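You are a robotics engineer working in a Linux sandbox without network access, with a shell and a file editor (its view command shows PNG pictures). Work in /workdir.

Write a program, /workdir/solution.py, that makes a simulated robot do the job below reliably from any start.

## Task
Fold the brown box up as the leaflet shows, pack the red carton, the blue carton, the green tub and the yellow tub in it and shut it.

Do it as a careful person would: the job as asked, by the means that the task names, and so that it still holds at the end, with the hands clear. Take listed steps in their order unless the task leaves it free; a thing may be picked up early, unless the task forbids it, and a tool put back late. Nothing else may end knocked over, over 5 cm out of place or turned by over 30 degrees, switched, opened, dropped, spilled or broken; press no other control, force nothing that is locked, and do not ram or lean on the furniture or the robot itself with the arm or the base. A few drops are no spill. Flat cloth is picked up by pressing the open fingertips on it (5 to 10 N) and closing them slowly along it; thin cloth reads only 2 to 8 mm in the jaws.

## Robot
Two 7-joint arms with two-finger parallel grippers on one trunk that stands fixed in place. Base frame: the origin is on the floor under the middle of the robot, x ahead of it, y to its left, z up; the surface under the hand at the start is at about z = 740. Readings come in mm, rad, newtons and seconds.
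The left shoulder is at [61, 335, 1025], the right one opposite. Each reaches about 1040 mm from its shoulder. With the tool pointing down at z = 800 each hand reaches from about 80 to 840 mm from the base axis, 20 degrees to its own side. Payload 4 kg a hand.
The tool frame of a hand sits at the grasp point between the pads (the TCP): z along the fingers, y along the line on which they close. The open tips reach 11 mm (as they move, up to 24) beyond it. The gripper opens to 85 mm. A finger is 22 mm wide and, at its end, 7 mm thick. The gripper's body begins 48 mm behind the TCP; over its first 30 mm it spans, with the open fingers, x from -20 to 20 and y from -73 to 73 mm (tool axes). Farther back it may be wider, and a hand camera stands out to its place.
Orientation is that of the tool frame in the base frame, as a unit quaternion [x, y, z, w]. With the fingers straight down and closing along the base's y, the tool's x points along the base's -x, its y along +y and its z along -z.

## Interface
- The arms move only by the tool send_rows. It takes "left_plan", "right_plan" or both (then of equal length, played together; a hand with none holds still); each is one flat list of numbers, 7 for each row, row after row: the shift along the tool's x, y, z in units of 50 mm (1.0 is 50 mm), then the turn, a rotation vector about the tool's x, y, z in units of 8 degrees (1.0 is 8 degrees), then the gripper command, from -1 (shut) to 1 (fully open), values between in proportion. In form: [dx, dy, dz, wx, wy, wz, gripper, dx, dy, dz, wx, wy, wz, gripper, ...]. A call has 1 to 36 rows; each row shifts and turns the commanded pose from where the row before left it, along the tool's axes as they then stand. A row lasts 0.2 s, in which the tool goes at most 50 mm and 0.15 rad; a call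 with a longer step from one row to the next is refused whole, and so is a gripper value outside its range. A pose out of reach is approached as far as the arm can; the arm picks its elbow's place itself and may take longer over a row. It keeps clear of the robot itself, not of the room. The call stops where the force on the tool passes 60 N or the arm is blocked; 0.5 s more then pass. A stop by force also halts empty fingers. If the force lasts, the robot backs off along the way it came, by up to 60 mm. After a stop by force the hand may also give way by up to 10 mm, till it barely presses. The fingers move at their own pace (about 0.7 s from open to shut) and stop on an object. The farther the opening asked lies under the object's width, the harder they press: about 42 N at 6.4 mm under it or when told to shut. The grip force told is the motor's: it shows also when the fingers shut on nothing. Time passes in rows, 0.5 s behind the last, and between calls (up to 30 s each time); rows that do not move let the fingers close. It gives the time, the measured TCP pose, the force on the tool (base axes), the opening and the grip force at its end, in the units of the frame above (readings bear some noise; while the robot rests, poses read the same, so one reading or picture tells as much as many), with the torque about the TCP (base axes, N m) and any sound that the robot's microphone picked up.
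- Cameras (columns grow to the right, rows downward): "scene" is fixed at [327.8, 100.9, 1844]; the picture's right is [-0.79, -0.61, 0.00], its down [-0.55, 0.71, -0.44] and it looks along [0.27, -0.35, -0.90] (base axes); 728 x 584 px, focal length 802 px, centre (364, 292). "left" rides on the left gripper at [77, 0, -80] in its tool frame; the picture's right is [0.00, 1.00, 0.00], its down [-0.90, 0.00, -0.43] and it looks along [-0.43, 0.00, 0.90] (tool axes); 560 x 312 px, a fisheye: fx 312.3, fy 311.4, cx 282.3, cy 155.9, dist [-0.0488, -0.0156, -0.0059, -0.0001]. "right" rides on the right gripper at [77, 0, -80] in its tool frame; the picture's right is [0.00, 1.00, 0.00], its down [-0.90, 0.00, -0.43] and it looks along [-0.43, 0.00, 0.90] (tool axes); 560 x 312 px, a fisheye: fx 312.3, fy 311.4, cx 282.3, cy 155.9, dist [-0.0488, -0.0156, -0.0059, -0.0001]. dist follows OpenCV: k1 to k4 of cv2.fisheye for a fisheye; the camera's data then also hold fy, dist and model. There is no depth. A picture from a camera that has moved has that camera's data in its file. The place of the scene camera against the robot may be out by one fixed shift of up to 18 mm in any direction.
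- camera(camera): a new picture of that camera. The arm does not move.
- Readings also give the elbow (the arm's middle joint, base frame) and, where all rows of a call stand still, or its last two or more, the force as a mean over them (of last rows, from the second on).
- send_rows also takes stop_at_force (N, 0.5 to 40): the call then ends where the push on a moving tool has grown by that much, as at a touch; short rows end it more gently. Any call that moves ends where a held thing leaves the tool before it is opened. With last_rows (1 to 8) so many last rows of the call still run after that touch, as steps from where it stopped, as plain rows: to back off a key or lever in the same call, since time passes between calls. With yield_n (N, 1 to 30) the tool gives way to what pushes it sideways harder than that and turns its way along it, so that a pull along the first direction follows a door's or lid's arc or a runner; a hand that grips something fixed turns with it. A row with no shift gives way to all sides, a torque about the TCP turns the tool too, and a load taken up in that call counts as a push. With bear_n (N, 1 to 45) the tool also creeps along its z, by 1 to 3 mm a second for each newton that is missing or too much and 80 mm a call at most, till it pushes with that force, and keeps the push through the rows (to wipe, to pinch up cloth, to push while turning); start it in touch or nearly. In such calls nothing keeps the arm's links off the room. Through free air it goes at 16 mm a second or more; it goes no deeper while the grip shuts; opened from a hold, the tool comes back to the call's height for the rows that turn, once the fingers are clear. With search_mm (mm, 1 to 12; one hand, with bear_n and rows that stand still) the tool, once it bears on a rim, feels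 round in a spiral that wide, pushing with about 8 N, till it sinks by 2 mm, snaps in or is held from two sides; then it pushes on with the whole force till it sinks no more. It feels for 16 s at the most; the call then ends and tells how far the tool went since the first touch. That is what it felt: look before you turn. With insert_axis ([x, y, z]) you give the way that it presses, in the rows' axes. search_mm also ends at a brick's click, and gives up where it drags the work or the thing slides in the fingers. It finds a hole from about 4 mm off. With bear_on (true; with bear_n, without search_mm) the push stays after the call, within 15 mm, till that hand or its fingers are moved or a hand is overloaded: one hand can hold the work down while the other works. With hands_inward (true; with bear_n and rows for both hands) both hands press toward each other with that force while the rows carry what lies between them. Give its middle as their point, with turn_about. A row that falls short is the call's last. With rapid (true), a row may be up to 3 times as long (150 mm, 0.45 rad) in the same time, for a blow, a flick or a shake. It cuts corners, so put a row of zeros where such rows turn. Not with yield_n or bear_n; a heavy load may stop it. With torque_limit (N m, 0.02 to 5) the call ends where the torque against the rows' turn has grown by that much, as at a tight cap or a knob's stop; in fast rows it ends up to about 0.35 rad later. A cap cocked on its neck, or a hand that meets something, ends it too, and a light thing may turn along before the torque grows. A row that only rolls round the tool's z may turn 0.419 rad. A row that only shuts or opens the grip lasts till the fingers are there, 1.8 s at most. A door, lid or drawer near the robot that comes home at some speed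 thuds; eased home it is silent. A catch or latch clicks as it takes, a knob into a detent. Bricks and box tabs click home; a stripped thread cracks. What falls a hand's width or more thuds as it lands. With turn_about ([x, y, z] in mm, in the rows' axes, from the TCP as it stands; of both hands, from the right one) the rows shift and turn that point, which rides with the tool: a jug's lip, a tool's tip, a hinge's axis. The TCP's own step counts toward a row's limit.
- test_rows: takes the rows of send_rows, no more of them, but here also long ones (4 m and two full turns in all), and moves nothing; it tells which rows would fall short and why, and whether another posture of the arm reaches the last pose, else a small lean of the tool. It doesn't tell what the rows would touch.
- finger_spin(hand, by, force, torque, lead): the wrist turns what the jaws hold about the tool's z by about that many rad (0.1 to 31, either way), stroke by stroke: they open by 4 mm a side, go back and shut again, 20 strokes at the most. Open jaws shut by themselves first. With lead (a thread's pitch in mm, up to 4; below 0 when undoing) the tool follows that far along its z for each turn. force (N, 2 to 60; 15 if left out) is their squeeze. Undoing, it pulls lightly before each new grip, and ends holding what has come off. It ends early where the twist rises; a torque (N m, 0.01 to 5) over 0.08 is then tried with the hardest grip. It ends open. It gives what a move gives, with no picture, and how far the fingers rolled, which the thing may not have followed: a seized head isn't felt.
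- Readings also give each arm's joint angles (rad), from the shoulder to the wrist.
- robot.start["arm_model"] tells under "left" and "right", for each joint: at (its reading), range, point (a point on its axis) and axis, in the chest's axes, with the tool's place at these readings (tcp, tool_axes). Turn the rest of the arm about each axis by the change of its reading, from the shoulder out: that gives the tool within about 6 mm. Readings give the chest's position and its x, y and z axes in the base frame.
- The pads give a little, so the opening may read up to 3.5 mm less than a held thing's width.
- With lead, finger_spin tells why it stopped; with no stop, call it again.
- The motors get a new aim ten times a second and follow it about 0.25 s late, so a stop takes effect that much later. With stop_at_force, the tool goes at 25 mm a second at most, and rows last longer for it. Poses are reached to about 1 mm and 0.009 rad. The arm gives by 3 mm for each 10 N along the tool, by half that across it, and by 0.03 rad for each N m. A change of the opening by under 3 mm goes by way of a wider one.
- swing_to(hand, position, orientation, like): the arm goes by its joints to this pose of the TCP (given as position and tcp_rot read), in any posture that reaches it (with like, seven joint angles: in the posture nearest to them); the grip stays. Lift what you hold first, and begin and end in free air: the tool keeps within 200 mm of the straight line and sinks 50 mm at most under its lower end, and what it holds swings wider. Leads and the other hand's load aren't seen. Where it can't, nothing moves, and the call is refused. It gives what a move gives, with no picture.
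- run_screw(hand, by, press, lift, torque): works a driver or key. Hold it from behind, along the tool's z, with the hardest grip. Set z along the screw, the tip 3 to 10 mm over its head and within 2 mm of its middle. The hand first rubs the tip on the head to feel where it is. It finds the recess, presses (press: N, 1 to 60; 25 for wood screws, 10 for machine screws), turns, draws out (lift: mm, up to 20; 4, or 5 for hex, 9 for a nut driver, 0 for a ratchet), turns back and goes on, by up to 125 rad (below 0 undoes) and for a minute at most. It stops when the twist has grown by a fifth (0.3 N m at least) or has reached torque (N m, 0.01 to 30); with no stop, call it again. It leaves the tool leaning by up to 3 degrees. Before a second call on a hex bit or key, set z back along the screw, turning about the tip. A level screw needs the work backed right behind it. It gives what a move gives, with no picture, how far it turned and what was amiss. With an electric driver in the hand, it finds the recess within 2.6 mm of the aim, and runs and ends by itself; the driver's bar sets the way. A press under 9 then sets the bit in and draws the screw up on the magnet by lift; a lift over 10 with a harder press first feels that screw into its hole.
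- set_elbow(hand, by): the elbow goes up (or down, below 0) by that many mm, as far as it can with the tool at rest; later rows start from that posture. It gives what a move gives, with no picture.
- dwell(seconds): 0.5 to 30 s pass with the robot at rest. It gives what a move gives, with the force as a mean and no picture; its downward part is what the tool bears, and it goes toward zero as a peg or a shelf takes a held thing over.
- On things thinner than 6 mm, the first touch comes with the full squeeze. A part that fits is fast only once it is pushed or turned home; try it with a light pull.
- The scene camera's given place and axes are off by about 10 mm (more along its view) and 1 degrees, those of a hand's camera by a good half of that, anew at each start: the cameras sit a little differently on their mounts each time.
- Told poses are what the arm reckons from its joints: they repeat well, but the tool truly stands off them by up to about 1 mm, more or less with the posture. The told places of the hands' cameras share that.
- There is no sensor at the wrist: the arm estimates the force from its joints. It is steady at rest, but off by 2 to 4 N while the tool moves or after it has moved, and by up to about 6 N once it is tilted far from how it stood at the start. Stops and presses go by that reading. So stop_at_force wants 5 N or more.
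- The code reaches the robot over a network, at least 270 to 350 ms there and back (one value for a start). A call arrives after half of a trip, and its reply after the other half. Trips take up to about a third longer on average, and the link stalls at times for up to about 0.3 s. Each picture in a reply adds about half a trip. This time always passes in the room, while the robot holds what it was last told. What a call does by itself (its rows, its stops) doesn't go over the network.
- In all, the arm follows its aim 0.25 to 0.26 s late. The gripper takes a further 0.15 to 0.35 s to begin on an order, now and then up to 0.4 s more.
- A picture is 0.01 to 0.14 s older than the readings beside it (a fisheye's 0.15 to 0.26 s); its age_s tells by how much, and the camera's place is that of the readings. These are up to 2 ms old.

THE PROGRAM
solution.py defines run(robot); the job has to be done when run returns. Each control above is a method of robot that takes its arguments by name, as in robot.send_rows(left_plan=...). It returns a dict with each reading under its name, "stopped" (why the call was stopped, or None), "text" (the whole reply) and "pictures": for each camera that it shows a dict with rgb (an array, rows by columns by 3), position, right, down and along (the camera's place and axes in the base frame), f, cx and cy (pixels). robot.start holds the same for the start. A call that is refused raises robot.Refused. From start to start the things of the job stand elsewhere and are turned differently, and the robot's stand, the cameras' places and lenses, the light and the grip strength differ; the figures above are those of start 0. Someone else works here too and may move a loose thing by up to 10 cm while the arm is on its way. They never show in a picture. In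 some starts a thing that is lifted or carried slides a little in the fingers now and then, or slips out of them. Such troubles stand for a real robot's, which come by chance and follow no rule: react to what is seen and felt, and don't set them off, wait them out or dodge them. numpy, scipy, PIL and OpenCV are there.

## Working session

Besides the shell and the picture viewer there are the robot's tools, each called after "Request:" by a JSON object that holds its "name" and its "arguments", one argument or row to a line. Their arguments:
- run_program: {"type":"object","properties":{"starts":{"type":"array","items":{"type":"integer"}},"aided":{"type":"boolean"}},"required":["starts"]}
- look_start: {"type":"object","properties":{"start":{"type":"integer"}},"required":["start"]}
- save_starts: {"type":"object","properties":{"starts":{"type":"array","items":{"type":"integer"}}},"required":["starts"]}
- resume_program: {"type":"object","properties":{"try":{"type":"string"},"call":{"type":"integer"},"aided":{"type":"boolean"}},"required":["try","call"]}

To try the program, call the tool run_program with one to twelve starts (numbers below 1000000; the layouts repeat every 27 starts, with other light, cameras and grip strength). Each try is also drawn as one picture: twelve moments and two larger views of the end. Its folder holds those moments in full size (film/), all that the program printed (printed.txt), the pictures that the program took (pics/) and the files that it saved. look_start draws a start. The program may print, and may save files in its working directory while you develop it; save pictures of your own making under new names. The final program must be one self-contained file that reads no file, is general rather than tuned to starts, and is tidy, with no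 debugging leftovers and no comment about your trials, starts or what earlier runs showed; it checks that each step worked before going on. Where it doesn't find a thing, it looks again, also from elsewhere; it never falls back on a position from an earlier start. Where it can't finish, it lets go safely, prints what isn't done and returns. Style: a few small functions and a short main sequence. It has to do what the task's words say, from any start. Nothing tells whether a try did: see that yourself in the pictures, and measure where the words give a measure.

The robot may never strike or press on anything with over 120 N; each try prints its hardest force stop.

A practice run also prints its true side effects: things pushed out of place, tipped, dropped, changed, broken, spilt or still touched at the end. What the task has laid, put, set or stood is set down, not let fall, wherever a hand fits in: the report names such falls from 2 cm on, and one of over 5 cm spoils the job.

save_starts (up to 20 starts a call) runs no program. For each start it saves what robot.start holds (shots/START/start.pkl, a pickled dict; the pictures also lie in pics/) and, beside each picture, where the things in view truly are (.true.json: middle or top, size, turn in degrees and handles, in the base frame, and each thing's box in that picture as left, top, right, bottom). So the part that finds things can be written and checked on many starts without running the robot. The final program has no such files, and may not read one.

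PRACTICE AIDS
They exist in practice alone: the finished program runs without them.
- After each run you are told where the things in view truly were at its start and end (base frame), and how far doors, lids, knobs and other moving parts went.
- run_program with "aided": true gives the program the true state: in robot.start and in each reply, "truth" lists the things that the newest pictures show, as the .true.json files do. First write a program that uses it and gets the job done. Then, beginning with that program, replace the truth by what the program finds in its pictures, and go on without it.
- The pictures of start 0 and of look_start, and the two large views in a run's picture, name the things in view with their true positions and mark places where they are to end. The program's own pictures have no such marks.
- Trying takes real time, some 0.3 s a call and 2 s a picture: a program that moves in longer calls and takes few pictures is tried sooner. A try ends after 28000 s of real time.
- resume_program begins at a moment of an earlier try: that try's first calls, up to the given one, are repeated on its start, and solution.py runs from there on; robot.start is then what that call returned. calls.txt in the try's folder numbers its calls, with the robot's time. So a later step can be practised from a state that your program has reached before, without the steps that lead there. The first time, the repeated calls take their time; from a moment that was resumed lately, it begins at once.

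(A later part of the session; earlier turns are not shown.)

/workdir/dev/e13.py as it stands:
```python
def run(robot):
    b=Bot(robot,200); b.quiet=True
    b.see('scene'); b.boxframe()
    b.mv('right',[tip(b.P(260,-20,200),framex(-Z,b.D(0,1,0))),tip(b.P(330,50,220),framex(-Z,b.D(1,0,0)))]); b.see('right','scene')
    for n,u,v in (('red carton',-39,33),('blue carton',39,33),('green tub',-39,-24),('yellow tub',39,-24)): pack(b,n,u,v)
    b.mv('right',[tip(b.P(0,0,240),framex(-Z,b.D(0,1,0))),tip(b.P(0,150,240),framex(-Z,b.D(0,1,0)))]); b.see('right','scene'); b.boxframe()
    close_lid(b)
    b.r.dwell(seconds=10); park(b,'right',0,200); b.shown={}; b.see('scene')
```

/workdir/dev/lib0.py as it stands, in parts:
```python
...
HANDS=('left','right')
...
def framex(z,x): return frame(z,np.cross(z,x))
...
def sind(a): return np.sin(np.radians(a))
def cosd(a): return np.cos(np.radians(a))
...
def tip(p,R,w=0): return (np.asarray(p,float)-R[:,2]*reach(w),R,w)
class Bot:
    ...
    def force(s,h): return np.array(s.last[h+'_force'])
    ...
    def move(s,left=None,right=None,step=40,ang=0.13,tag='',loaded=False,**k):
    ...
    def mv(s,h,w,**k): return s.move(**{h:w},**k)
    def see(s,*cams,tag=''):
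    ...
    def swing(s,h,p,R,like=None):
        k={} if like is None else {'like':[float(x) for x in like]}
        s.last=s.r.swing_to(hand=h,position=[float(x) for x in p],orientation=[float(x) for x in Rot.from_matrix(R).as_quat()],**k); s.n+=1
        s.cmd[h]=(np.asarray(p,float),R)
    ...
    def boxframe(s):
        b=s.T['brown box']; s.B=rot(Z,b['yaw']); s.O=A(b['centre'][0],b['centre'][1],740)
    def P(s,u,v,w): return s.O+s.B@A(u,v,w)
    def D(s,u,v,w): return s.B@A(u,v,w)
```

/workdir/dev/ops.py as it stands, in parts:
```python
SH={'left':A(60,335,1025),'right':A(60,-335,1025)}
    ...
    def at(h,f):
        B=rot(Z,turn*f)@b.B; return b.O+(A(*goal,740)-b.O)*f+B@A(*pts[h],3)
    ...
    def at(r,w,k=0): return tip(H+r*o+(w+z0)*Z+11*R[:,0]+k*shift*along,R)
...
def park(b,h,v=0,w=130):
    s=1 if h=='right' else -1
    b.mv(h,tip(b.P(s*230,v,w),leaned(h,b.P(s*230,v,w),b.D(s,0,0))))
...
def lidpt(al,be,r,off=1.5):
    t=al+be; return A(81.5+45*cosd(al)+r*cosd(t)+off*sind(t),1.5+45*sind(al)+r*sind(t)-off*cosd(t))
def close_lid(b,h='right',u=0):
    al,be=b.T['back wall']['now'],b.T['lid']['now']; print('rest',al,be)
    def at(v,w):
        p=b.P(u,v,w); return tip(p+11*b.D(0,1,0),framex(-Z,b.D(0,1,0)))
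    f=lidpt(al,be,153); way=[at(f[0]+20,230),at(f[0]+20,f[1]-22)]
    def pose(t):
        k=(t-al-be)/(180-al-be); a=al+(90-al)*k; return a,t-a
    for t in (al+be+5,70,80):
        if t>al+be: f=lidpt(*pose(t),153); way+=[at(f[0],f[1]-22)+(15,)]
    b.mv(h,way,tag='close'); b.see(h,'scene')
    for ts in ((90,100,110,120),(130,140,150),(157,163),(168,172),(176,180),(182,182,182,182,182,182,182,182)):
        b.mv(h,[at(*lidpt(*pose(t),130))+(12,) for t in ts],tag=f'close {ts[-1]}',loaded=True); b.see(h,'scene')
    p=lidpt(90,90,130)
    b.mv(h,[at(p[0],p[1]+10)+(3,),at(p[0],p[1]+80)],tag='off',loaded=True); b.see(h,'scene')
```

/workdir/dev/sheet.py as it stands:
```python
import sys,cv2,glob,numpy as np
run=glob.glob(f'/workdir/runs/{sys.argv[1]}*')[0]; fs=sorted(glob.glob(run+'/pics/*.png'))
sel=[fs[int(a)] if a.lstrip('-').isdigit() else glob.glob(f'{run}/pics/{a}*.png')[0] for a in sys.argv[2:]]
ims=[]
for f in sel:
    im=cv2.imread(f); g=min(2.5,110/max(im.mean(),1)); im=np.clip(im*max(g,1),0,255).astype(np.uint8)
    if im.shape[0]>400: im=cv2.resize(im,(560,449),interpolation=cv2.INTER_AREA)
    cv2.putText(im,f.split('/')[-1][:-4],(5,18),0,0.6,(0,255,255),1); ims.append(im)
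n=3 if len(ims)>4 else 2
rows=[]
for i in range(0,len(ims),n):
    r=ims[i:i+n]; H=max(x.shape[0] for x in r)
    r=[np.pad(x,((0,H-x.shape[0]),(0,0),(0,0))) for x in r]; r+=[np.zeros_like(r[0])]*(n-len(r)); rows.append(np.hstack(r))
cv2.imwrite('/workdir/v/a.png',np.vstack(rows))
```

Request:
{"name": "resume_program", "arguments": {
  "try": "039_start0",
  "call": 200,
  "aided": true
}}

```text
start 0: the program crashed; ended at 493 s after 21 calls; force stops 0; side effects: none; picture: runs/041_start0/film.png
truly, at the start (base frame, mm): brown box middle [587.0, -235.0, 741.0], turned -82.0 degrees; red carton middle [726.0, 82.0, 756.0], turned -54.0 degrees; brown box inside top [589.0, -235.0, 743.0], turned -82.0 degrees; blue carton middle [640.0, -41.0, 756.0], turned 77.0 degrees; green tub middle [454.0, -489.0, 756.0], turned 27.0 degrees; yellow tub middle [631.0, -500.0, 756.0], turned 78.0 degrees; brown box right front ear middle [499.0, -368.0, 741.0], turned to -0.0 degrees (shut 90.0, open 0.0); brown box right side middle [605.0, -353.0, 741.0], turned to 0.0 degrees (shut 90.0, open 0.0); pivot pin middle [707.0, 462.0, 749.0], turned -90.0 degrees; brown box front wall middle [484.0, -250.0, 741.0], turned to -0.0 degrees (shut 90.0, open 0.0); brown box wall top middle [458.0, -254.0, 741.0], turned to -0.0 degrees (shut 90.0, open 0.0); brown box inner wall middle [433.0, -258.0, 741.0], turned to 0.0 degrees (shut 90.0, open 0.0); ball knob middle [715.0, 392.0, 754.0], turned -90.0 degrees; brown box right back ear middle [707.0, -337.0, 741.0], turned to 0.0 degrees (shut 90.0, open 0.0); red lever middle [775.0, 517.0, 756.0], turned -93.0 degrees; brown box back wall middle [690.0, -220.0, 741.0], turned to -0.0 degrees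 (shut 90.0, open 0.0)
truly, at the end (base frame, mm): brown box middle [496.0, -173.0, 741.0], turned -88.0 degrees; red carton middle [530.0, -133.0, 759.0], turned -88.0 degrees; brown box inside top [498.0, -173.0, 743.0], turned -88.0 degrees; blue carton middle [532.0, -621.0, 756.0], turned 0.0 degrees; green tub middle [454.0, -489.0, 756.0], turned 27.0 degrees; yellow tub middle [631.0, -500.0, 756.0], turned 78.0 degrees; brown box left side middle [493.0, -77.0, 764.0], turned to 90.6 degrees (shut 90.0, open 0.0); brown box left back ear middle [573.0, -100.0, 764.0], turned to 86.7 degrees (shut 90.0, open 0.0); brown box left lid wing middle [660.0, -69.0, 832.0], turned to 70.5 degrees (shut 90.0, open 0.0); brown box wall top middle [418.0, -176.0, 786.0], turned to 91.3 degrees (shut 90.0, open 0.0); brown box inner wall middle [422.0, -176.0, 764.0], turned to 87.8 degrees (shut 90.0, open 0.0); brown box front wall middle [414.0, -176.0, 764.0], turned to 89.4 degrees (shut 90.0, open 0.0); brown box right side middle [500.0, -270.0, 764.0], turned to 90.0 degrees (shut 90.0, open 0.0); brown box back wall middle [596.0, -170.0, 755.0], turned to 35.5 degrees (shut 90.0, open 0.0); brown box right lid wing middle [667.0, -264.0, 832.0], turned to 73.0 degrees (shut 90.0, open 0.0); brown box right back ear middle [579.0, -241.0, 764.0], turned to 85.4 degrees (shut 90.0, open 0.0)
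truly, parts that move: brown box right front ear turns from 90 (shut) to 0 (open) degrees: -0 at the start, -0 to 89.6 on the way, 89.6 at the end; brown box right side turns from 90 (shut) to 0 (open) degrees: 0 at the start, 0 to 90 on the way, 90 at the end; brown box front wall turns from 90 (shut) to 0 (open) degrees: -0 at the start, -0 to 89.4 on the way, 89.4 at the end; brown box wall top turns from 90 (shut) to 0 (open) degrees: -0 at the start, -0 to 91.3 on the way, 91.3 at the end; brown box inner wall turns from 90 (shut) to 0 (open) degrees: 0 at the start, 0 to 87.8 on the way, 87.8 at the end; brown box right back ear turns from 90 (shut) to 0 (open) degrees: 0 at the start, 0 to 85.4 on the way, 85.4 at the end; brown box back wall turns from 90 (shut) to 0 (open) degrees: -0 at the start, -0 to 35.5 on the way, 35.5 at the end; brown box left side turns from 90 (shut) to 0 (open) degrees: 90.6 at the start, 90.6 to 90.6 on the way, 90.6 at the end
_lid=5 ([496.0, -173.0, 741.0], -88.0, 0)
#206  seen:  ([496.0, -173.0, 741.0], -88.0, 0)
#208  seen:  ([496.0, -173.0, 741.0], -88.0, 0)
#209 t=474.9 grip | r e[-2.2  0.3 -4. ] 0d w50 Fr[0 1 0] 
#210 t=481.3 down | r e[ 1.8 -0.6  3.5] 0d w50 Fr[-1  0  8] 
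#211  seen: rf_ear=90 ([496.0, -173.0, 741.0], -88.0, 0)
#213  seen:  ([496.0, -173.0, 741.0], -88.0, 0)
red carton [-38.8  35.4  19. ]
#214 t=487.2  | r e[ -1.  142.4  41.7] 26d w85 Fr[0 2 0] right hand out of reach, : row 10 (row 10: joint 5, 7 at its end (1 is at the shoulder); short by 30.0 mm and 0.105 rad)
#215  seen:  ([496.0, -173.0, 741.0], -88.0, 0)
#216 t=488.7  | r e[ -0.9 142.7  41.8] 26d w85 Fr[0 2 0] right hand out of reach, : row 1 (row 1: joint 5, 7 at its end (1 is at the shoulder); short by 36.0 mm and 0.122 rad)
#217  seen:  ([496.0, -173.0, 741.0], -88.0, 0)
#218 t=490.3 grip | r e[ -1.  142.7  90.1] 26d w85 Fr[0 2 0] right hand out of reach, : row 1 (row 1: joint 5, 7 at its end (1 is at the shoulder); short by 11.0 mm and 0.035 rad)
#219 t=491.9 down | r e[   0.7 -267.6   87.1] 62d w30 Fr[0 2 0] right hand out of reach, : row 1 (row 1: joint 5, 7 at its end (1 is at the shoulder); short by 18.0 mm and 0.052 rad)
#220  seen:  ([496.0, -173.0, 741.0], -88.0, 0)
Traceback (most recent call last):
  File "solution.py", line 280, in run
    for n,u,v in (('red carton',-39,33),('blue carton',39,33),('green tub',-39,-24),('yellow tub',39,-24)): pack(b,n,u,v)
                                                                                                            ~~~~^^^^^^^^^
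  File "solution.py", line 259, in pack
    b.move(right=[(q,R2,w+9),(q+90*Z,R2,w+9,20)]); b.see('right'); print(name,b.B.T@(A(*b.T[name]['centre'])-b.O))
    ~~~~~~^^^^^^^^^^^^^^^^^^^^^^^^^^^^^^^^^^^^^^^
  File "solution.py", line 45, in move
    s.last=s.r.send_rows(**{h+'_plan':[float(x) for r in rows[h][i:i+36] for x in r] for h in rows},**k); s.n+=1
           ~~~~~~~~~~~~~^^^^^^^^^^^^^^^^^^^^^^^^^^^^^^^^^^^^^^^^^^^^^^^^^^^^^^^^^^^^^^^^^^^^^^^^^^^^^^^^
Refused: 1.204705882352941 is not a number from -1 to 1
```

```bash
cd /workdir; cat runs/041_start0/printed.txt;  ls runs/041_start0/pics/*.png | xargs -n1 basename | tr '\n' ' '
```

```text
#201  seen: b_wall=36 f_wall=89 i_wall=88 lb_ear=87 ll_wing=70 l_side=91 rb_ear=85 rl_wing=73 r_side=90 w_top=91 ([496.0, -173.0, 741.0], -88.0, 0)
#202 t=464.6  | r e[-72.9  75.  -20.1] 66d w0 Fr[0 1 0] right hand out of reach, : row 10 (row 10: joint 5, 7 at its end (1 is at the shoulder); short by 1.0 mm and 0.052 rad)
#204  seen: _lid=5 ([496.0, -173.0, 741.0], -88.0, 0)
#206  seen:  ([496.0, -173.0, 741.0], -88.0, 0)
#208  seen:  ([496.0, -173.0, 741.0], -88.0, 0)
#209 t=474.9 grip | r e[-2.2  0.3 -4. ] 0d w50 Fr[0 1 0] 
#210 t=481.3 down | r e[ 1.8 -0.6  3.5] 0d w50 Fr[-1  0  8] 
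#211  seen: rf_ear=90 ([496.0, -173.0, 741.0], -88.0, 0)
#213  seen:  ([496.0, -173.0, 741.0], -88.0, 0)
red carton [-38.8  35.4  19. ]
#214 t=487.2  | r e[ -1.  142.4  41.7] 26d w85 Fr[0 2 0] right hand out of reach, : row 10 (row 10: joint 5, 7 at its end (1 is at the shoulder); short by 30.0 mm and 0.105 rad)
#215  seen:  ([496.0, -173.0, 741.0], -88.0, 0)
#216 t=488.7  | r e[ -0.9 142.7  41.8] 26d w85 Fr[0 2 0] right hand out of reach, : row 1 (row 1: joint 5, 7 at its end (1 is at the shoulder); short by 36.0 mm and 0.122 rad)
#217  seen:  ([496.0, -173.0, 741.0], -88.0, 0)
#218 t=490.3 grip | r e[ -1.  142.7  90.1] 26d w85 Fr[0 2 0] right hand out of reach, : row 1 (row 1: joint 5, 7 at its end (1 is at the shoulder); short by 11.0 mm and 0.035 rad)
#219 t=491.9 down | r e[   0.7 -267.6   87.1] 62d w30 Fr[0 2 0] right hand out of reach, : row 1 (row 1: joint 5, 7 at its end (1 is at the shoulder); short by 18.0 mm and 0.052 rad)
#220  seen:  ([496.0, -173.0, 741.0], -88.0, 0)
Traceback (most recent call last):
  File "solution.py", line 280, in run
    for n,u,v in (('red carton',-39,33),('blue carton',39,33),('green tub',-39,-24),('yellow tub',39,-24)): pack(b,n,u,v)
                                                                                                            ~~~~^^^^^^^^^
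  File "solution.py", line 259, in pack
    b.move(right=[(q,R2,w+9),(q+90*Z,R2,w+9,20)]); b.see('right'); print(name,b.B.T@(A(*b.T[name]['centre'])-b.O))
    ~~~~~~^^^^^^^^^^^^^^^^^^^^^^^^^^^^^^^^^^^^^^^
  File "solution.py", line 45, in move
    s.last=s.r.send_rows(**{h+'_plan':[float(x) for r in rows[h][i:i+36] for x in r] for h in rows},**k); s.n+=1
           ~~~~~~~~~~~~~^^^^^^^^^^^^^^^^^^^^^^^^^^^^^^^^^^^^^^^^^^^^^^^^^^^^^^^^^^^^^^^^^^^^^^^^^^^^^^^^
Refused: 1.204705882352941 is not a number from -1 to 1
250_scene.png 251_scene.png 253_right.png 254_scene.png 256_right.png 258_right.png 261_right.png 263_right.png 265_right.png 267_right.png 271_right.png 
```

```bash
cd /workdir/dev; cat >> ops.py <<'EOF'
def posture(b,h,p,R):
    s=1 if h=='right' else -1; d=p-SH[h]; be=np.arctan2(d[1],d[0]); he=np.arctan2(R[1,0],R[0,0])
    b.swing(h,p,R,[s*be,.45,0,1.5,0,1.15,s*((he-be+np.pi)%(2*np.pi)-np.pi)]); print('posture',b.last[h+'_joint angles'])
EOF
sed -i "s/    b.mv('right',\[tip(b.P(260,-20,200).*/    print(b.last['right_joint angles']); posture(b,'right',*tip(b.P(330,50,220),framex(-Z,b.D(1,0,0)))[:2]); b.see('right','scene')/" e13.py; cat e13.py; cat lib0.py ops.py e13.py > ../solution.py
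```

```text
def run(robot):
    b=Bot(robot,200); b.quiet=True
    b.see('scene'); b.boxframe()
    print(b.last['right_joint angles']); posture(b,'right',*tip(b.P(330,50,220),framex(-Z,b.D(1,0,0)))[:2]); b.see('right','scene')
    for n,u,v in (('red carton',-39,33),('blue carton',39,33),('green tub',-39,-24),('yellow tub',39,-24)): pack(b,n,u,v)
    b.mv('right',[tip(b.P(0,0,240),framex(-Z,b.D(0,1,0))),tip(b.P(0,150,240),framex(-Z,b.D(0,1,0)))]); b.see('right','scene'); b.boxframe()
    close_lid(b)
    b.r.dwell(seconds=10); park(b,'right',0,200); b.shown={}; b.see('scene')
```

Request:
{"name": "resume_program", "arguments": {
  "try": "039_start0",
  "call": 200,
  "aided": true
}}

```text
start 0: the program ran to its end; ended at 589 s after 70 calls; force stops 0; side effects: none; picture: runs/042_start0/film.png
truly, at the start (base frame, mm): brown box middle [587.0, -235.0, 741.0], turned -82.0 degrees; red carton middle [726.0, 82.0, 756.0], turned -54.0 degrees; brown box inside top [589.0, -235.0, 743.0], turned -82.0 degrees; blue carton middle [640.0, -41.0, 756.0], turned 77.0 degrees; green tub middle [454.0, -489.0, 756.0], turned 27.0 degrees; yellow tub middle [631.0, -500.0, 756.0], turned 78.0 degrees; brown box right front ear middle [499.0, -368.0, 741.0], turned to -0.0 degrees (shut 90.0, open 0.0); brown box right side middle [605.0, -353.0, 741.0], turned to 0.0 degrees (shut 90.0, open 0.0); pivot pin middle [707.0, 462.0, 749.0], turned -90.0 degrees; brown box front wall middle [484.0, -250.0, 741.0], turned to -0.0 degrees (shut 90.0, open 0.0); brown box wall top middle [458.0, -254.0, 741.0], turned to -0.0 degrees (shut 90.0, open 0.0); brown box inner wall middle [433.0, -258.0, 741.0], turned to 0.0 degrees (shut 90.0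, open 0.0); ball knob middle [715.0, 392.0, 754.0], turned -90.0 degrees; brown box right back ear middle [707.0, -337.0, 741.0], turned to 0.0 degrees (shut 90.0, open 0.0); red lever middle [775.0, 517.0, 756.0], turned -93.0 degrees; brown box back wall middle [690.0, -220.0, 741.0], turned to -0.0 degrees (shut 90.0, open 0.0)
truly, at the end (base frame, mm): brown box middle [496.0, -173.0, 741.0], turned -88.0 degrees; red carton middle [530.0, -134.0, 759.0], turned -88.0 degrees; brown box inside top [498.0, -173.0, 743.0], turned -88.0 degrees; blue carton middle [530.0, -210.0, 759.0], turned -88.0 degrees; green tub middle [471.0, -134.0, 759.0], turned 48.0 degrees; yellow tub middle [474.0, -213.0, 759.0], turned 101.0 degrees; brown box left side middle [493.0, -77.0, 764.0], turned to 90.6 degrees (shut 90.0, open 0.0); brown box left back ear middle [573.0, -99.0, 764.0], turned to 86.7 degrees (shut 90.0, open 0.0); brown box left lid wing middle [660.0, -69.0, 832.0], turned to 70.5 degrees (shut 90.0, open 0.0); brown box wall top middle [418.0, -176.0, 786.0], turned to 91.3 degrees (shut 90.0, open 0.0); brown box inner wall middle [422.0, -176.0, 764.0], turned to 87.8 degrees (shut 90.0, open 0.0); brown box front wall middle [414.0, -176.0, 764.0], turned to 89.4 degrees (shut 90.0, open 0.0); brown box right side middle [500.0, -270.0, 764.0], turned to 90.0 degrees (shut 90.0, open 0.0); brown box back wall middle [596.0, -170.0, 755.0], turned to 35.5 degrees (shut 90.0, open 0.0); brown box right lid wing middle [667.0, -264.0, 832.0], turned to 73.0 degrees (shut 90.0, open 0.0); brown box right back ear middle [579.0, -241.0, 764.0], turned to 85.3 degrees (shut 90.0, open 0.0)
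truly, parts that move: brown box right front ear turns from 90 (shut) to 0 (open) degrees: -0 at the start, -0 to 89.6 on the way, 89.6 at the end; brown box right side turns from 90 (shut) to 0 (open) degrees: 0 at the start, 0 to 90 on the way, 90 at the end; brown box front wall turns from 90 (shut) to 0 (open) degrees: -0 at the start, -0 to 89.4 on the way, 89.4 at the end; brown box wall top turns from 90 (shut) to 0 (open) degrees: -0 at the start, -0 to 91.3 on the way, 91.3 at the end; brown box inner wall turns from 90 (shut) to 0 (open) degrees: 0 at the start, 0 to 87.8 on the way, 87.8 at the end; brown box right back ear turns from 90 (shut) to 0 (open) degrees: 0 at the start, 0 to 85.4 on the way, 85.3 at the end; brown box back wall turns from 90 (shut) to 0 (open) degrees: -0 at the start, -0 to 35.5 on the way, 35.5 at the end; brown box left side turns from 90 (shut) to 0 (open) degrees: 90.6 at the start, 90.6 to 90.6 on the way, 90.6 at the end
496.0, -173.0, 741.0], -88.0, 0)
#209 t=484.1 grip | r e[-2.5  1.  -4.7] 1d w50 Fr[-1  1  0] 
#210 t=490.5 down | r e[0.6 1.  0.1] 0d w50 Fr[1 2 0] 
#211  seen:  ([496.0, -173.0, 741.0], -88.0, 0)
#213  seen:  ([496.0, -173.0, 741.0], -88.0, 0)
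red carton [-37.8  35.3  19. ]
#215  seen:  ([496.0, -173.0, 741.0], -88.0, 0)
#217  seen:  ([496.0, -173.0, 741.0], -88.0, 0)
#218 t=502.7 grip | r e[ 0.7 -0.2  0.4] 0d w50 Fr[0 2 1] 
#219 t=508.5 down | r e[-1.7 -0.4  0.1] 1d w50 Fr[0 1 3] 
#220  seen: rf_ear=90 ([496.0, -173.0, 741.0], -88.0, 0)
#222  seen:  ([496.0, -173.0, 741.0], -88.0, 0)
blue carton [38.2 32.7 19. ]
#224  seen:  ([496.0, -173.0, 741.0], -88.0, 0)
#226  seen:  ([496.0, -173.0, 741.0], -88.0, 0)
#227 t=519.6 grip | r e[-0.8  0.2  0.2] 0d w53 Fr[-1  1  2] 
#228 t=524.8 down | r e[-0.2 -0.7  0.4] 0d w53 Fr[1 0 0] 
#229  seen:  ([496.0, -173.0, 741.0], -88.0, 0)
#231  seen:  ([496.0, -173.0, 741.0], -88.0, 0)
green tub [-39.8 -23.6  19. ]
#233  seen:  ([496.0, -173.0, 741.0], -88.0, 0)
#235  seen:  ([496.0, -173.0, 741.0], -88.0, 0)
#236 t=537.1 grip | r e[ 0.  -0.5  0.5] 0d w54 Fr[0 0 0] 
#237 t=542.3 down | r e[-0.6 -0.6  9.9] 1d w53 Fr[-5 -2 23] 
#238  seen:  ([496.0, -173.0, 741.0], -88.0, 0)
#240  seen:  ([496.0, -173.0, 741.0], -88.0, 0)
yellow tub [ 39.2 -23.4  19. ]
#243  seen: l_flap=98 ([496.0, -173.0, 741.0], -88.0, 0)
rest 35.5 5.3
#244 t=550.7 close | r e[74.6  2.6 69. ] 0d w0 Fr[1 1 0] right hand out of reach, : row 2 (row 2: joint 4 at its end (1 is at the shoulder); short by 3.0 mm and 0.0 rad)
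#246  seen:  ([496.0, -173.0, 741.0], -88.0, 0)
#247 t=556.5 close 120 | r e[ 0.8 -0.   0.9] 0d w0 Fr[1 1 1] 
#249  seen:  ([496.0, -173.0, 741.0], -88.0, 0)
#250 t=559.9 close 150 | r e[-0.  -0.1  0.6] 0d w0 Fr[0 1 1] 
#252  seen:  ([496.0, -173.0, 741.0], -88.0, 0)
#253 t=562.5 close 163 | r e[0.4 0.1 0.2] 0d w0 Fr[0 1 1] 
#255  seen:  ([496.0, -173.0, 741.0], -88.0, 0)
#256 t=564.7 close 172 | r e[ 0.4 -0.2  0.6] 0d w0 Fr[1 1 0] 
#258  seen:  ([496.0, -173.0, 741.0], -88.0, 0)
#259 t=567.0 close 180 | r e[-0.1  0.   0.9] 0d w0 Fr[0 2 1] 
#261  seen:  ([496.0, -173.0, 741.0], -88.0, 0)
#262 t=570.3 close 182 | r e[0.6 0.  0.2] 0d w0 Fr[0 2 0] 
#264  seen:  ([496.0, -173.0, 741.0], -88.0, 0)
#265 t=573.6 off | r e[-0.1 -0.3  0.5] 0d w0 Fr[0 1 0] 
#267  seen:  ([496.0, -173.0, 741.0], -88.0, 0)
#269  seen: b_wall=36 f_wall=89 i_wall=88 lb_ear=87 ll_wing=70 l_side=91 rb_ear=85 rl_wing=73 r_side=90 w_top=91 ([496.0, -173.0, 741.0], -88.0, 0)
```

```bash
cd /workdir; cat runs/042_start0/printed.txt;  ls runs/042_start0/pics/*.png | xargs -n1 basename | tr '\n' ' '
```

```text
#201  seen: b_wall=36 f_wall=89 i_wall=88 lb_ear=87 ll_wing=70 l_side=91 rb_ear=85 rl_wing=73 r_side=90 w_top=91 ([496.0, -173.0, 741.0], -88.0, 0)
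[0.443, 0.466, 0.904, 1.705, 2.744, -1.159, 2.178]
posture [-0.229, 0.562, 0.183, 1.299, -0.099, 1.288, -1.122]
#204  seen: _lid=5 ([496.0, -173.0, 741.0], -88.0, 0)
#206  seen:  ([496.0, -173.0, 741.0], -88.0, 0)
#208  seen:  ([496.0, -173.0, 741.0], -88.0, 0)
#209 t=484.1 grip | r e[-2.5  1.  -4.7] 1d w50 Fr[-1  1  0] 
#210 t=490.5 down | r e[0.6 1.  0.1] 0d w50 Fr[1 2 0] 
#211  seen:  ([496.0, -173.0, 741.0], -88.0, 0)
#213  seen:  ([496.0, -173.0, 741.0], -88.0, 0)
red carton [-37.8  35.3  19. ]
#215  seen:  ([496.0, -173.0, 741.0], -88.0, 0)
#217  seen:  ([496.0, -173.0, 741.0], -88.0, 0)
#218 t=502.7 grip | r e[ 0.7 -0.2  0.4] 0d w50 Fr[0 2 1] 
#219 t=508.5 down | r e[-1.7 -0.4  0.1] 1d w50 Fr[0 1 3] 
#220  seen: rf_ear=90 ([496.0, -173.0, 741.0], -88.0, 0)
#222  seen:  ([496.0, -173.0, 741.0], -88.0, 0)
blue carton [38.2 32.7 19. ]
#224  seen:  ([496.0, -173.0, 741.0], -88.0, 0)
#226  seen:  ([496.0, -173.0, 741.0], -88.0, 0)
#227 t=519.6 grip | r e[-0.8  0.2  0.2] 0d w53 Fr[-1  1  2] 
#228 t=524.8 down | r e[-0.2 -0.7  0.4] 0d w53 Fr[1 0 0] 
#229  seen:  ([496.0, -173.0, 741.0], -88.0, 0)
#231  seen:  ([496.0, -173.0, 741.0], -88.0, 0)
green tub [-39.8 -23.6  19. ]
#233  seen:  ([496.0, -173.0, 741.0], -88.0, 0)
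#235  seen:  ([496.0, -173.0, 741.0], -88.0, 0)
#236 t=537.1 grip | r e[ 0.  -0.5  0.5] 0d w54 Fr[0 0 0] 
#237 t=542.3 down | r e[-0.6 -0.6  9.9] 1d w53 Fr[-5 -2 23] 
#238  seen:  ([496.0, -173.0, 741.0], -88.0, 0)
#240  seen:  ([496.0, -173.0, 741.0], -88.0, 0)
yellow tub [ 39.2 -23.4  19. ]
#243  seen: l_flap=98 ([496.0, -173.0, 741.0], -88.0, 0)
rest 35.5 5.3
#244 t=550.7 close | r e[74.6  2.6 69. ] 0d w0 Fr[1 1 0] right hand out of reach, : row 2 (row 2: joint 4 at its end (1 is at the shoulder); short by 3.0 mm and 0.0 rad)
#246  seen:  ([496.0, -173.0, 741.0], -88.0, 0)
#247 t=556.5 close 120 | r e[ 0.8 -0.   0.9] 0d w0 Fr[1 1 1] 
#249  seen:  ([496.0, -173.0, 741.0], -88.0, 0)
#250 t=559.9 close 150 | r e[-0.  -0.1  0.6] 0d w0 Fr[0 1 1] 
#252  seen:  ([496.0, -173.0, 741.0], -88.0, 0)
#253 t=562.5 close 163 | r e[0.4 0.1 0.2] 0d w0 Fr[0 1 1] 
#255  seen:  ([496.0, -173.0, 741.0], -88.0, 0)
#256 t=564.7 close 172 | r e[ 0.4 -0.2  0.6] 0d w0 Fr[1 1 0] 
#258  seen:  ([496.0, -173.0, 741.0], -88.0, 0)
#259 t=567.0 close 180 | r e[-0.1  0.   0.9] 0d w0 Fr[0 2 1] 
#261  seen:  ([496.0, -173.0, 741.0], -88.0, 0)
#262 t=570.3 close 182 | r e[0.6 0.  0.2] 0d w0 Fr[0 2 0] 
#264  seen:  ([496.0, -173.0, 741.0], -88.0, 0)
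#265 t=573.6 off | r e[-0.1 -0.3  0.5] 0d w0 Fr[0 1 0] 
#267  seen:  ([496.0, -173.0, 741.0], -88.0, 0)
#269  seen: b_wall=36 f_wall=89 i_wall=88 lb_ear=87 ll_wing=70 l_side=91 rb_ear=85 rl_wing=73 r_side=90 w_top=91 ([496.0, -173.0, 741.0], -88.0, 0)
250_scene.png 251_scene.png 253_right.png 254_scene.png 256_right.png 258_right.png 261_right.png 263_right.png 265_right.png 267_right.png 271_right.png 273_right.png 275_right.png 277_right.png 280_right.png 282_right.png 285_right.png 287_right.png 290_right.png 292_right.png 294_right.png 295_scene.png 297_right.png 298_scene.png 300_right.png 301_scene.png 303_right.png 304_scene.png 306_right.png 307_scene.png 309_right.png 310_scene.png 312_right.png 313_scene.png 315_right.png 316_scene.png 318_right.png 319_scene.png 322_scene.png 
```

```bash
cd /workdir/dev; python - <<'EOF'
s=open('ops.py').read()
s=s.replace("p=b.P(u,v,w); return tip(p+11*b.D(0,1,0),framex(-Z,b.D(0,1,0)))","p=b.P(u,v,w); l=np.interp(v,[60,230],[0,14]); R=framex(b.D(0,sind(l),-cosd(l)),b.D(0,1,0)); return tip(p+11*R[:,0],R)")
s=s.replace("way=[at(f[0]+20,230),at(f[0]+20,f[1]-22)]","way=[at(f[0]-40,f[1]+60),at(f[0]+10,f[1]+40),at(f[0]+25,f[1]-22)]")
open('ops.py','w').write(s)
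EOF
cat > e13.py <<'EOF'
def run(robot):
    b=Bot(robot,243); b.quiet=True
    b.see('right','scene'); b.boxframe()
    close_lid(b)
    b.r.dwell(seconds=10); park(b,'right',0,200); b.shown={}; b.see('scene')
EOF
cat lib0.py ops.py e13.py > ../solution.py; cd ..; python dev/sheet.py 042 276 -1 2>/dev/null; python dev/sheet.py 042 280 282 290 292 294 295
```

```text
Traceback (most recent call last):
  File "/workdir/dev/sheet.py", line 3, in <module>
    sel=[fs[int(a)] if a.lstrip('-').isdigit() else glob.glob(f'{run}/pics/{a}*.png')[0] for a in sys.argv[2:]]
         ~~^^^^^^^^
IndexError: list index out of range
```

Request:
{"name": "resume_program", "arguments": {
  "try": "042_start0",
  "call": 243,
  "aided": true
}}

```text
start 0: the program ran to its end; ended at 593 s after 29 calls; force stops 3, the hardest at 74 N; side effects: none; picture: runs/043_start0/film.png
truly, at the start (base frame, mm): brown box middle [587.0, -235.0, 741.0], turned -82.0 degrees; red carton middle [726.0, 82.0, 756.0], turned -54.0 degrees; brown box inside top [589.0, -235.0, 743.0], turned -82.0 degrees; blue carton middle [640.0, -41.0, 756.0], turned 77.0 degrees; green tub middle [454.0, -489.0, 756.0], turned 27.0 degrees; yellow tub middle [631.0, -500.0, 756.0], turned 78.0 degrees; brown box right front ear middle [499.0, -368.0, 741.0], turned to -0.0 degrees (shut 90.0, open 0.0); brown box right side middle [605.0, -353.0, 741.0], turned to 0.0 degrees (shut 90.0, open 0.0); pivot pin middle [707.0, 462.0, 749.0], turned -90.0 degrees; brown box front wall middle [484.0, -250.0, 741.0], turned to -0.0 degrees (shut 90.0, open 0.0); brown box wall top middle [458.0, -254.0, 741.0], turned to -0.0 degrees (shut 90.0, open 0.0); brown box inner wall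 middle [433.0, -258.0, 741.0], turned to 0.0 degrees (shut 90.0, open 0.0); ball knob middle [715.0, 392.0, 754.0], turned -90.0 degrees; brown box right back ear middle [707.0, -337.0, 741.0], turned to 0.0 degrees (shut 90.0, open 0.0); red lever middle [775.0, 517.0, 756.0], turned -93.0 degrees; brown box back wall middle [690.0, -220.0, 741.0], turned to -0.0 degrees (shut 90.0, open 0.0)
truly, at the end (base frame, mm): brown box middle [384.0, -180.0, 741.0], turned -88.0 degrees; red carton middle [425.0, -141.0, 759.0], turned -89.0 degrees; brown box inside top [386.0, -180.0, 743.0], turned -88.0 degrees; blue carton middle [426.0, -216.0, 759.0], turned -88.0 degrees; green tub middle [369.0, -140.0, 759.0], turned 48.0 degrees; yellow tub middle [372.0, -220.0, 759.0], turned 98.0 degrees; brown box left lid wing middle [511.0, -75.0, 853.0], turned to 59.9 degrees (shut 90.0, open 0.0); brown box left back ear middle [462.0, -106.0, 764.0], turned to 86.8 degrees (shut 90.0, open 0.0); brown box left side middle [381.0, -83.0, 764.0], turned to 89.1 degrees (shut 90.0, open 0.0); brown box right lid wing middle [517.0, -274.0, 853.0], turned to 69.3 degrees (shut 90.0, open 0.0); brown box lid middle [527.0, -175.0, 844.0], turned to 21.4 degrees (shut 90.0, open 0.0); brown box lid flap middle [539.0, -175.0, 919.0], turned to 97.6 degrees (shut 90.0, open 0.0); brown box back wall middle [482.0, -177.0, 758.0], turned to 45.6 degrees (shut 90.0, open 0.0); brown box right back ear middle [467.0, -249.0, 765.0], turned to 85.1 degrees (shut 90.0, open 0.0); brown box right side middle [387.0, -277.0, 764.0], turned to 88.6 degrees (shut 90.0, open 0.0); brown box wall top middle [306.0, -182.0, 787.0], turned to 80.8 degrees (shut 90.0, open 0.0)
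truly, parts that move: brown box right front ear turns from 90 (shut) to 0 (open) degrees: -0 at the start, -0 to -0 on the way, -0 at the end; brown box right side turns from 90 (shut) to 0 (open) degrees: 0 at the start, 0 to 90 on the way, 88.6 at the end; brown box front wall turns from 90 (shut) to 0 (open) degrees: -0 at the start, -0 to 89.4 on the way, 89.4 at the end; brown box wall top turns from 90 (shut) to 0 (open) degrees: -0 at the start, -0 to 91.3 on the way, 80.8 at the end; brown box inner wall turns from 90 (shut) to 0 (open) degrees: 0 at the start, 0 to 98.1 on the way, 98.1 at the end; brown box right back ear turns from 90 (shut) to 0 (open) degrees: 0 at the start, 0 to 90 on the way, 85.1 at the end; brown box back wall turns from 90 (shut) to 0 (open) degrees: -0 at the start, -0 to 91.2 on the way, 45.6 at the end; brown box left side turns from 90 (shut) to 0 (open) degrees: 90.6 at the start, 89.1 to 90.6 on the way, 89.1 at the end
#245  seen: b_wall=36 f_wall=89 i_wall=88 lb_ear=87 ll_wing=70 l_side=91 _lid=5 l_flap=98 rl_wing=73 w_top=91 ([496.0, -173.0, 741.0], -88.0, 0)
rest 35.5 5.3
#246 t=553.9 close | r e[-0.4 -0.2  0.7] 0d w0 Fr[0 1 1] 
#248  seen: b_wall=63 _lid=10 rb_ear=88 ([484.0, -174.0, 741.0], -88.0, 0)
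#249 t=558.1 close 120 | r e[-0.1 -0.6  0.3] 0d w0 Fr[0 2 0] 
#251  seen: b_wall=90 lb_ear=90 _lid=17 rb_ear=90 r_side=90 ([484.0, -174.0, 741.0], -88.0, 0)
#252 t=561.5 close 150 | r e[ 5.3  0.8 10.8] 1d w0 Fr[ 6  1 17] 
#254  seen: lb_ear=94 ll_wing=67 _lid=43 rl_wing=71 ([471.0, -174.0, 741.0], -88.0, 0)
#255 t=564.1 close 163 | r e[19.8  1.5 33.9] 3d w0 Fr[19 -1 53] 
#257  seen: i_wall=95 lb_ear=104 ll_wing=61 r_side=88 w_top=84 ([471.0, -174.0, 741.0], -88.0, 0)
#258 t=566.2 close 172 | r e[27.2  1.8 51.3] 3d w0 Fr[2 0 0] stops so far: 1, the hardest at 67 N stopped in row 2 (right hand): the force on the tool passed its limit at 67 N (the readings are from after the stop); the commanded pose is now the measured one
#260  seen: i_wall=98 lb_ear=90 _lid=37 w_top=81 ([452.0, -174.0, 741.0], -88.0, 0)
#261 t=569.3 close 180 | r e[30.   2.  52.7] 4d w0 Fr[1 1 1] stops so far: 2, the hardest at 74 N stopped in row 7 (right hand): the force on the tool passed its limit at 74 N (the readings are from after the stop); the commanded pose is now the measured one
#263  seen:  ([440.0, -175.0, 741.0], -88.0, 0)
#264 t=572.3 close 182 | r e[30.1  4.2 46.7] 5d w0 Fr[1 1 1] stops so far: 3, the hardest at 74 N stopped in row 7 (right hand): the force on the tool passed its limit at 66 N (the readings are from after the stop); the commanded pose is now the measured one
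#266  seen: rl_wing=69 ([432.0, -175.0, 741.0], -88.0, 0)
#267 t=577.6 off | r e[ 0.3 -0.2  0.3] 0d w0 Fr[0 0 2] stops so far: 3, the hardest at 74 N
#269  seen: b_wall=79 _lid=30 ([385.0, -180.0, 741.0], -88.0, 0)
#270 t=592.8  | r e[-0.7 -0.8 -0.7] 0d w0 Fr[0 2 0] stops so far: 3, the hardest at 74 N
#271  seen: b_wall=46 lb_ear=87 ll_wing=60 l_side=89 _lid=21 l_flap=98 rb_ear=85 rl_wing=69 r_side=89 w_top=81 ([384.0, -180.0, 741.0], -88.0, 0)
```

```bash
cd /workdir; sed -i 's/fs\[int(a)\] if a.lstrip(.-.).isdigit() else/fs[int(a)] if a.lstrip("-").isdigit() and int(a)<100 else/' dev/sheet.py; ls runs/043_start0/pics/*.png | xargs -n1 basename | tr '\n' ' '; python dev/sheet.py 043 4 6 8 5 7 9; python - <<'EOF'
import cv2,glob,numpy as np
fs=sorted(glob.glob('/workdir/runs/043_start0/pics/*scene.png'))
ims=[cv2.resize(np.clip(cv2.imread(f)[200:500,150:450]*1.6,0,255).astype(np.uint8),(600,600),interpolation=cv2.INTER_CUBIC) for f in [fs[3],fs[4],fs[-1]]]
a=cv2.imread('/workdir/v/a.png'); b=np.hstack(ims); b=cv2.resize(b,(a.shape[1],560)); cv2.imwrite('/workdir/v/a.png',np.vstack([a,b]))
EOF
```

```text
297_scene.png 298_right.png 299_scene.png 301_right.png 302_scene.png 304_right.png 305_scene.png 307_right.png 308_scene.png 310_right.png 311_scene.png 313_right.png 314_scene.png 316_right.png 317_scene.png 319_right.png 320_scene.png 322_right.png 323_scene.png 326_scene.png 
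```

View /workdir/v/a.png

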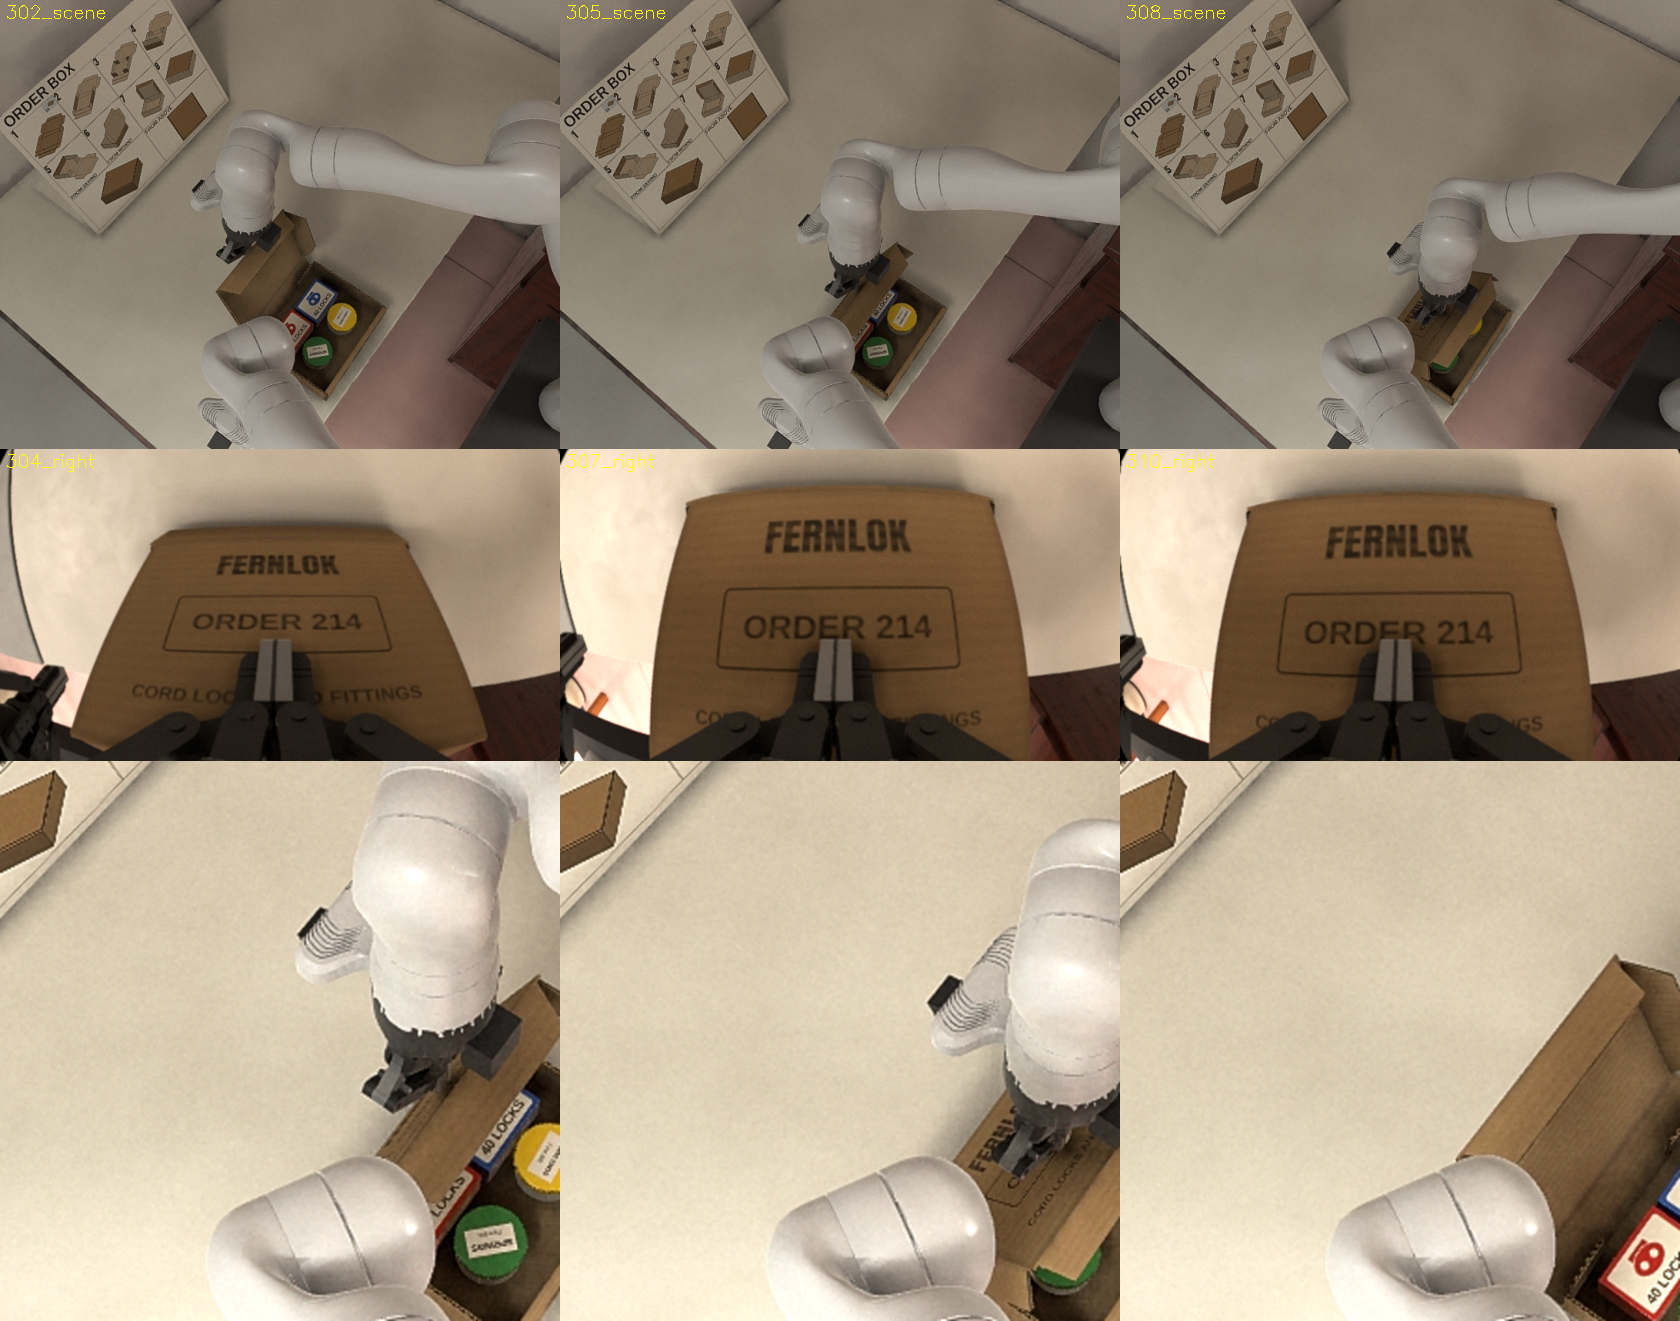

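```bash
cd /workdir/dev; cat >> ops.py <<'EOF'
def lidfinger(b,u=0):
    def at(v,w):
        p=b.P(u,v,w); l=np.interp(v,[60,230],[0,14]); R=framex(b.D(0,sind(l),-cosd(l)),b.D(0,1,0)); return tip(p+11*R[:,0],R)
    return at
def preset_lid(b,h='right'):
    al,be=b.T['back wall']['now'],b.T['lid']['now']; at=lidfinger(b)
    f=lidpt(al,be,153); way=[at(f[0]-40,f[1]+60),at(f[0]+10,f[1]+40),at(f[0]+25,f[1]-22)]
    path=[(al+5,be+2),(55,12),(66,16)]
    for p in path: f=lidpt(*p,153); way+=[at(f[0],f[1]-22)+(15,)]
    b.mv(h,way,tag='preset'); b.see(h,'scene'); b.boxframe()
    path=[(74,22),(80,28),(85,34),(88,40)]
    b.mv(h,[at(*lidpt(*p,130))+(12,) for p in path+[path[-1]]*25],tag='preset',loaded=True); b.see(h,'scene'); b.boxframe()
    b.mv(h,[at(*lidpt(*p,130))+(20,) for p in [(80,32),(70,27),(60,23),(45,15)]]+[at(*(lidpt(45,15,130)+[25,0])),at(*(lidpt(45,15,130)+[25,90]))],loaded=True); b.see(h,'scene'); b.boxframe()
def wings(b,lean=50,r=120,d=22,inw=87):
    al,be=b.T['back wall']['now'],b.T['lid']['now']; print('rest',al,be)
    def at(h,a,e,u,up=0):
        s=1 if h=='right' else -1; v,w=lidpt(a,e,r,-d)
        R=framex(b.D(-s*sind(lean),0,-cosd(lean)),b.D(-s,0,0))
        return tip(b.P(s*u,v,w+up)-11*R[:,0],R)
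    for h in HANDS: posture(b,h,*at(h,al,be,190,60)[:2])
    b.move(**{h:[at(h,al,be,125),at(h,al,be,inw)+(8,),at(h,al,be,inw)] for h in HANDS},tag='wings'); b.see('left','right')
    for ks in ((.15,.3,.45),(.6,.7),(.8,.9),(1,1)):
        b.move(**{h:[at(h,al+(89-al)*k,be+(69-be)*k,inw)+(10,) for k in ks] for h in HANDS},tag=f'wings {ks[-1]}',loaded=True); b.see('left','right')
    b.boxframe(); b.see('scene')
    R=framex(b.D(-sind(25),0,-cosd(25)),b.D(-1,0,0)); on=lambda e,up=0: tip(b.P(35,*lidpt(90,e,125))+(up+4)*Z,R)
    b.mv('right',[at('right',89,69,125)+(10,),at('right',89,69,125,70)]); b.see('right')
    b.mv('right',[on(69,50),on(69,0)+(10,)],tag='on top'); b.see('right')
    b.mv('left',[at('left',89,69,125)+(10,),at('left',89,69,160,50)]); b.see('left')
    for es in ((74,77),(80,84),(88,90),(92,)*20):
        b.mv('right',[on(e)+(6,) for e in es],tag=f'down {es[-1]}',loaded=True); b.see('left','right')
        if np.linalg.norm(b.force('right'))>25: break
    b.mv('right',[on(88)+(3,),on(70)+(6,),on(60,60)],tag='off',loaded=True); b.see('left','right')
EOF
cat > e13.py <<'EOF'
def run(robot):
    b=Bot(robot,243); b.quiet=True
    b.see('right','scene'); b.boxframe()
    preset_lid(b); wings(b)
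    b.r.dwell(seconds=10); b.shown={}; b.see('scene','left','right')
EOF
cat lib0.py ops.py e13.py > ../solution.py
```

```text
(no output)
```

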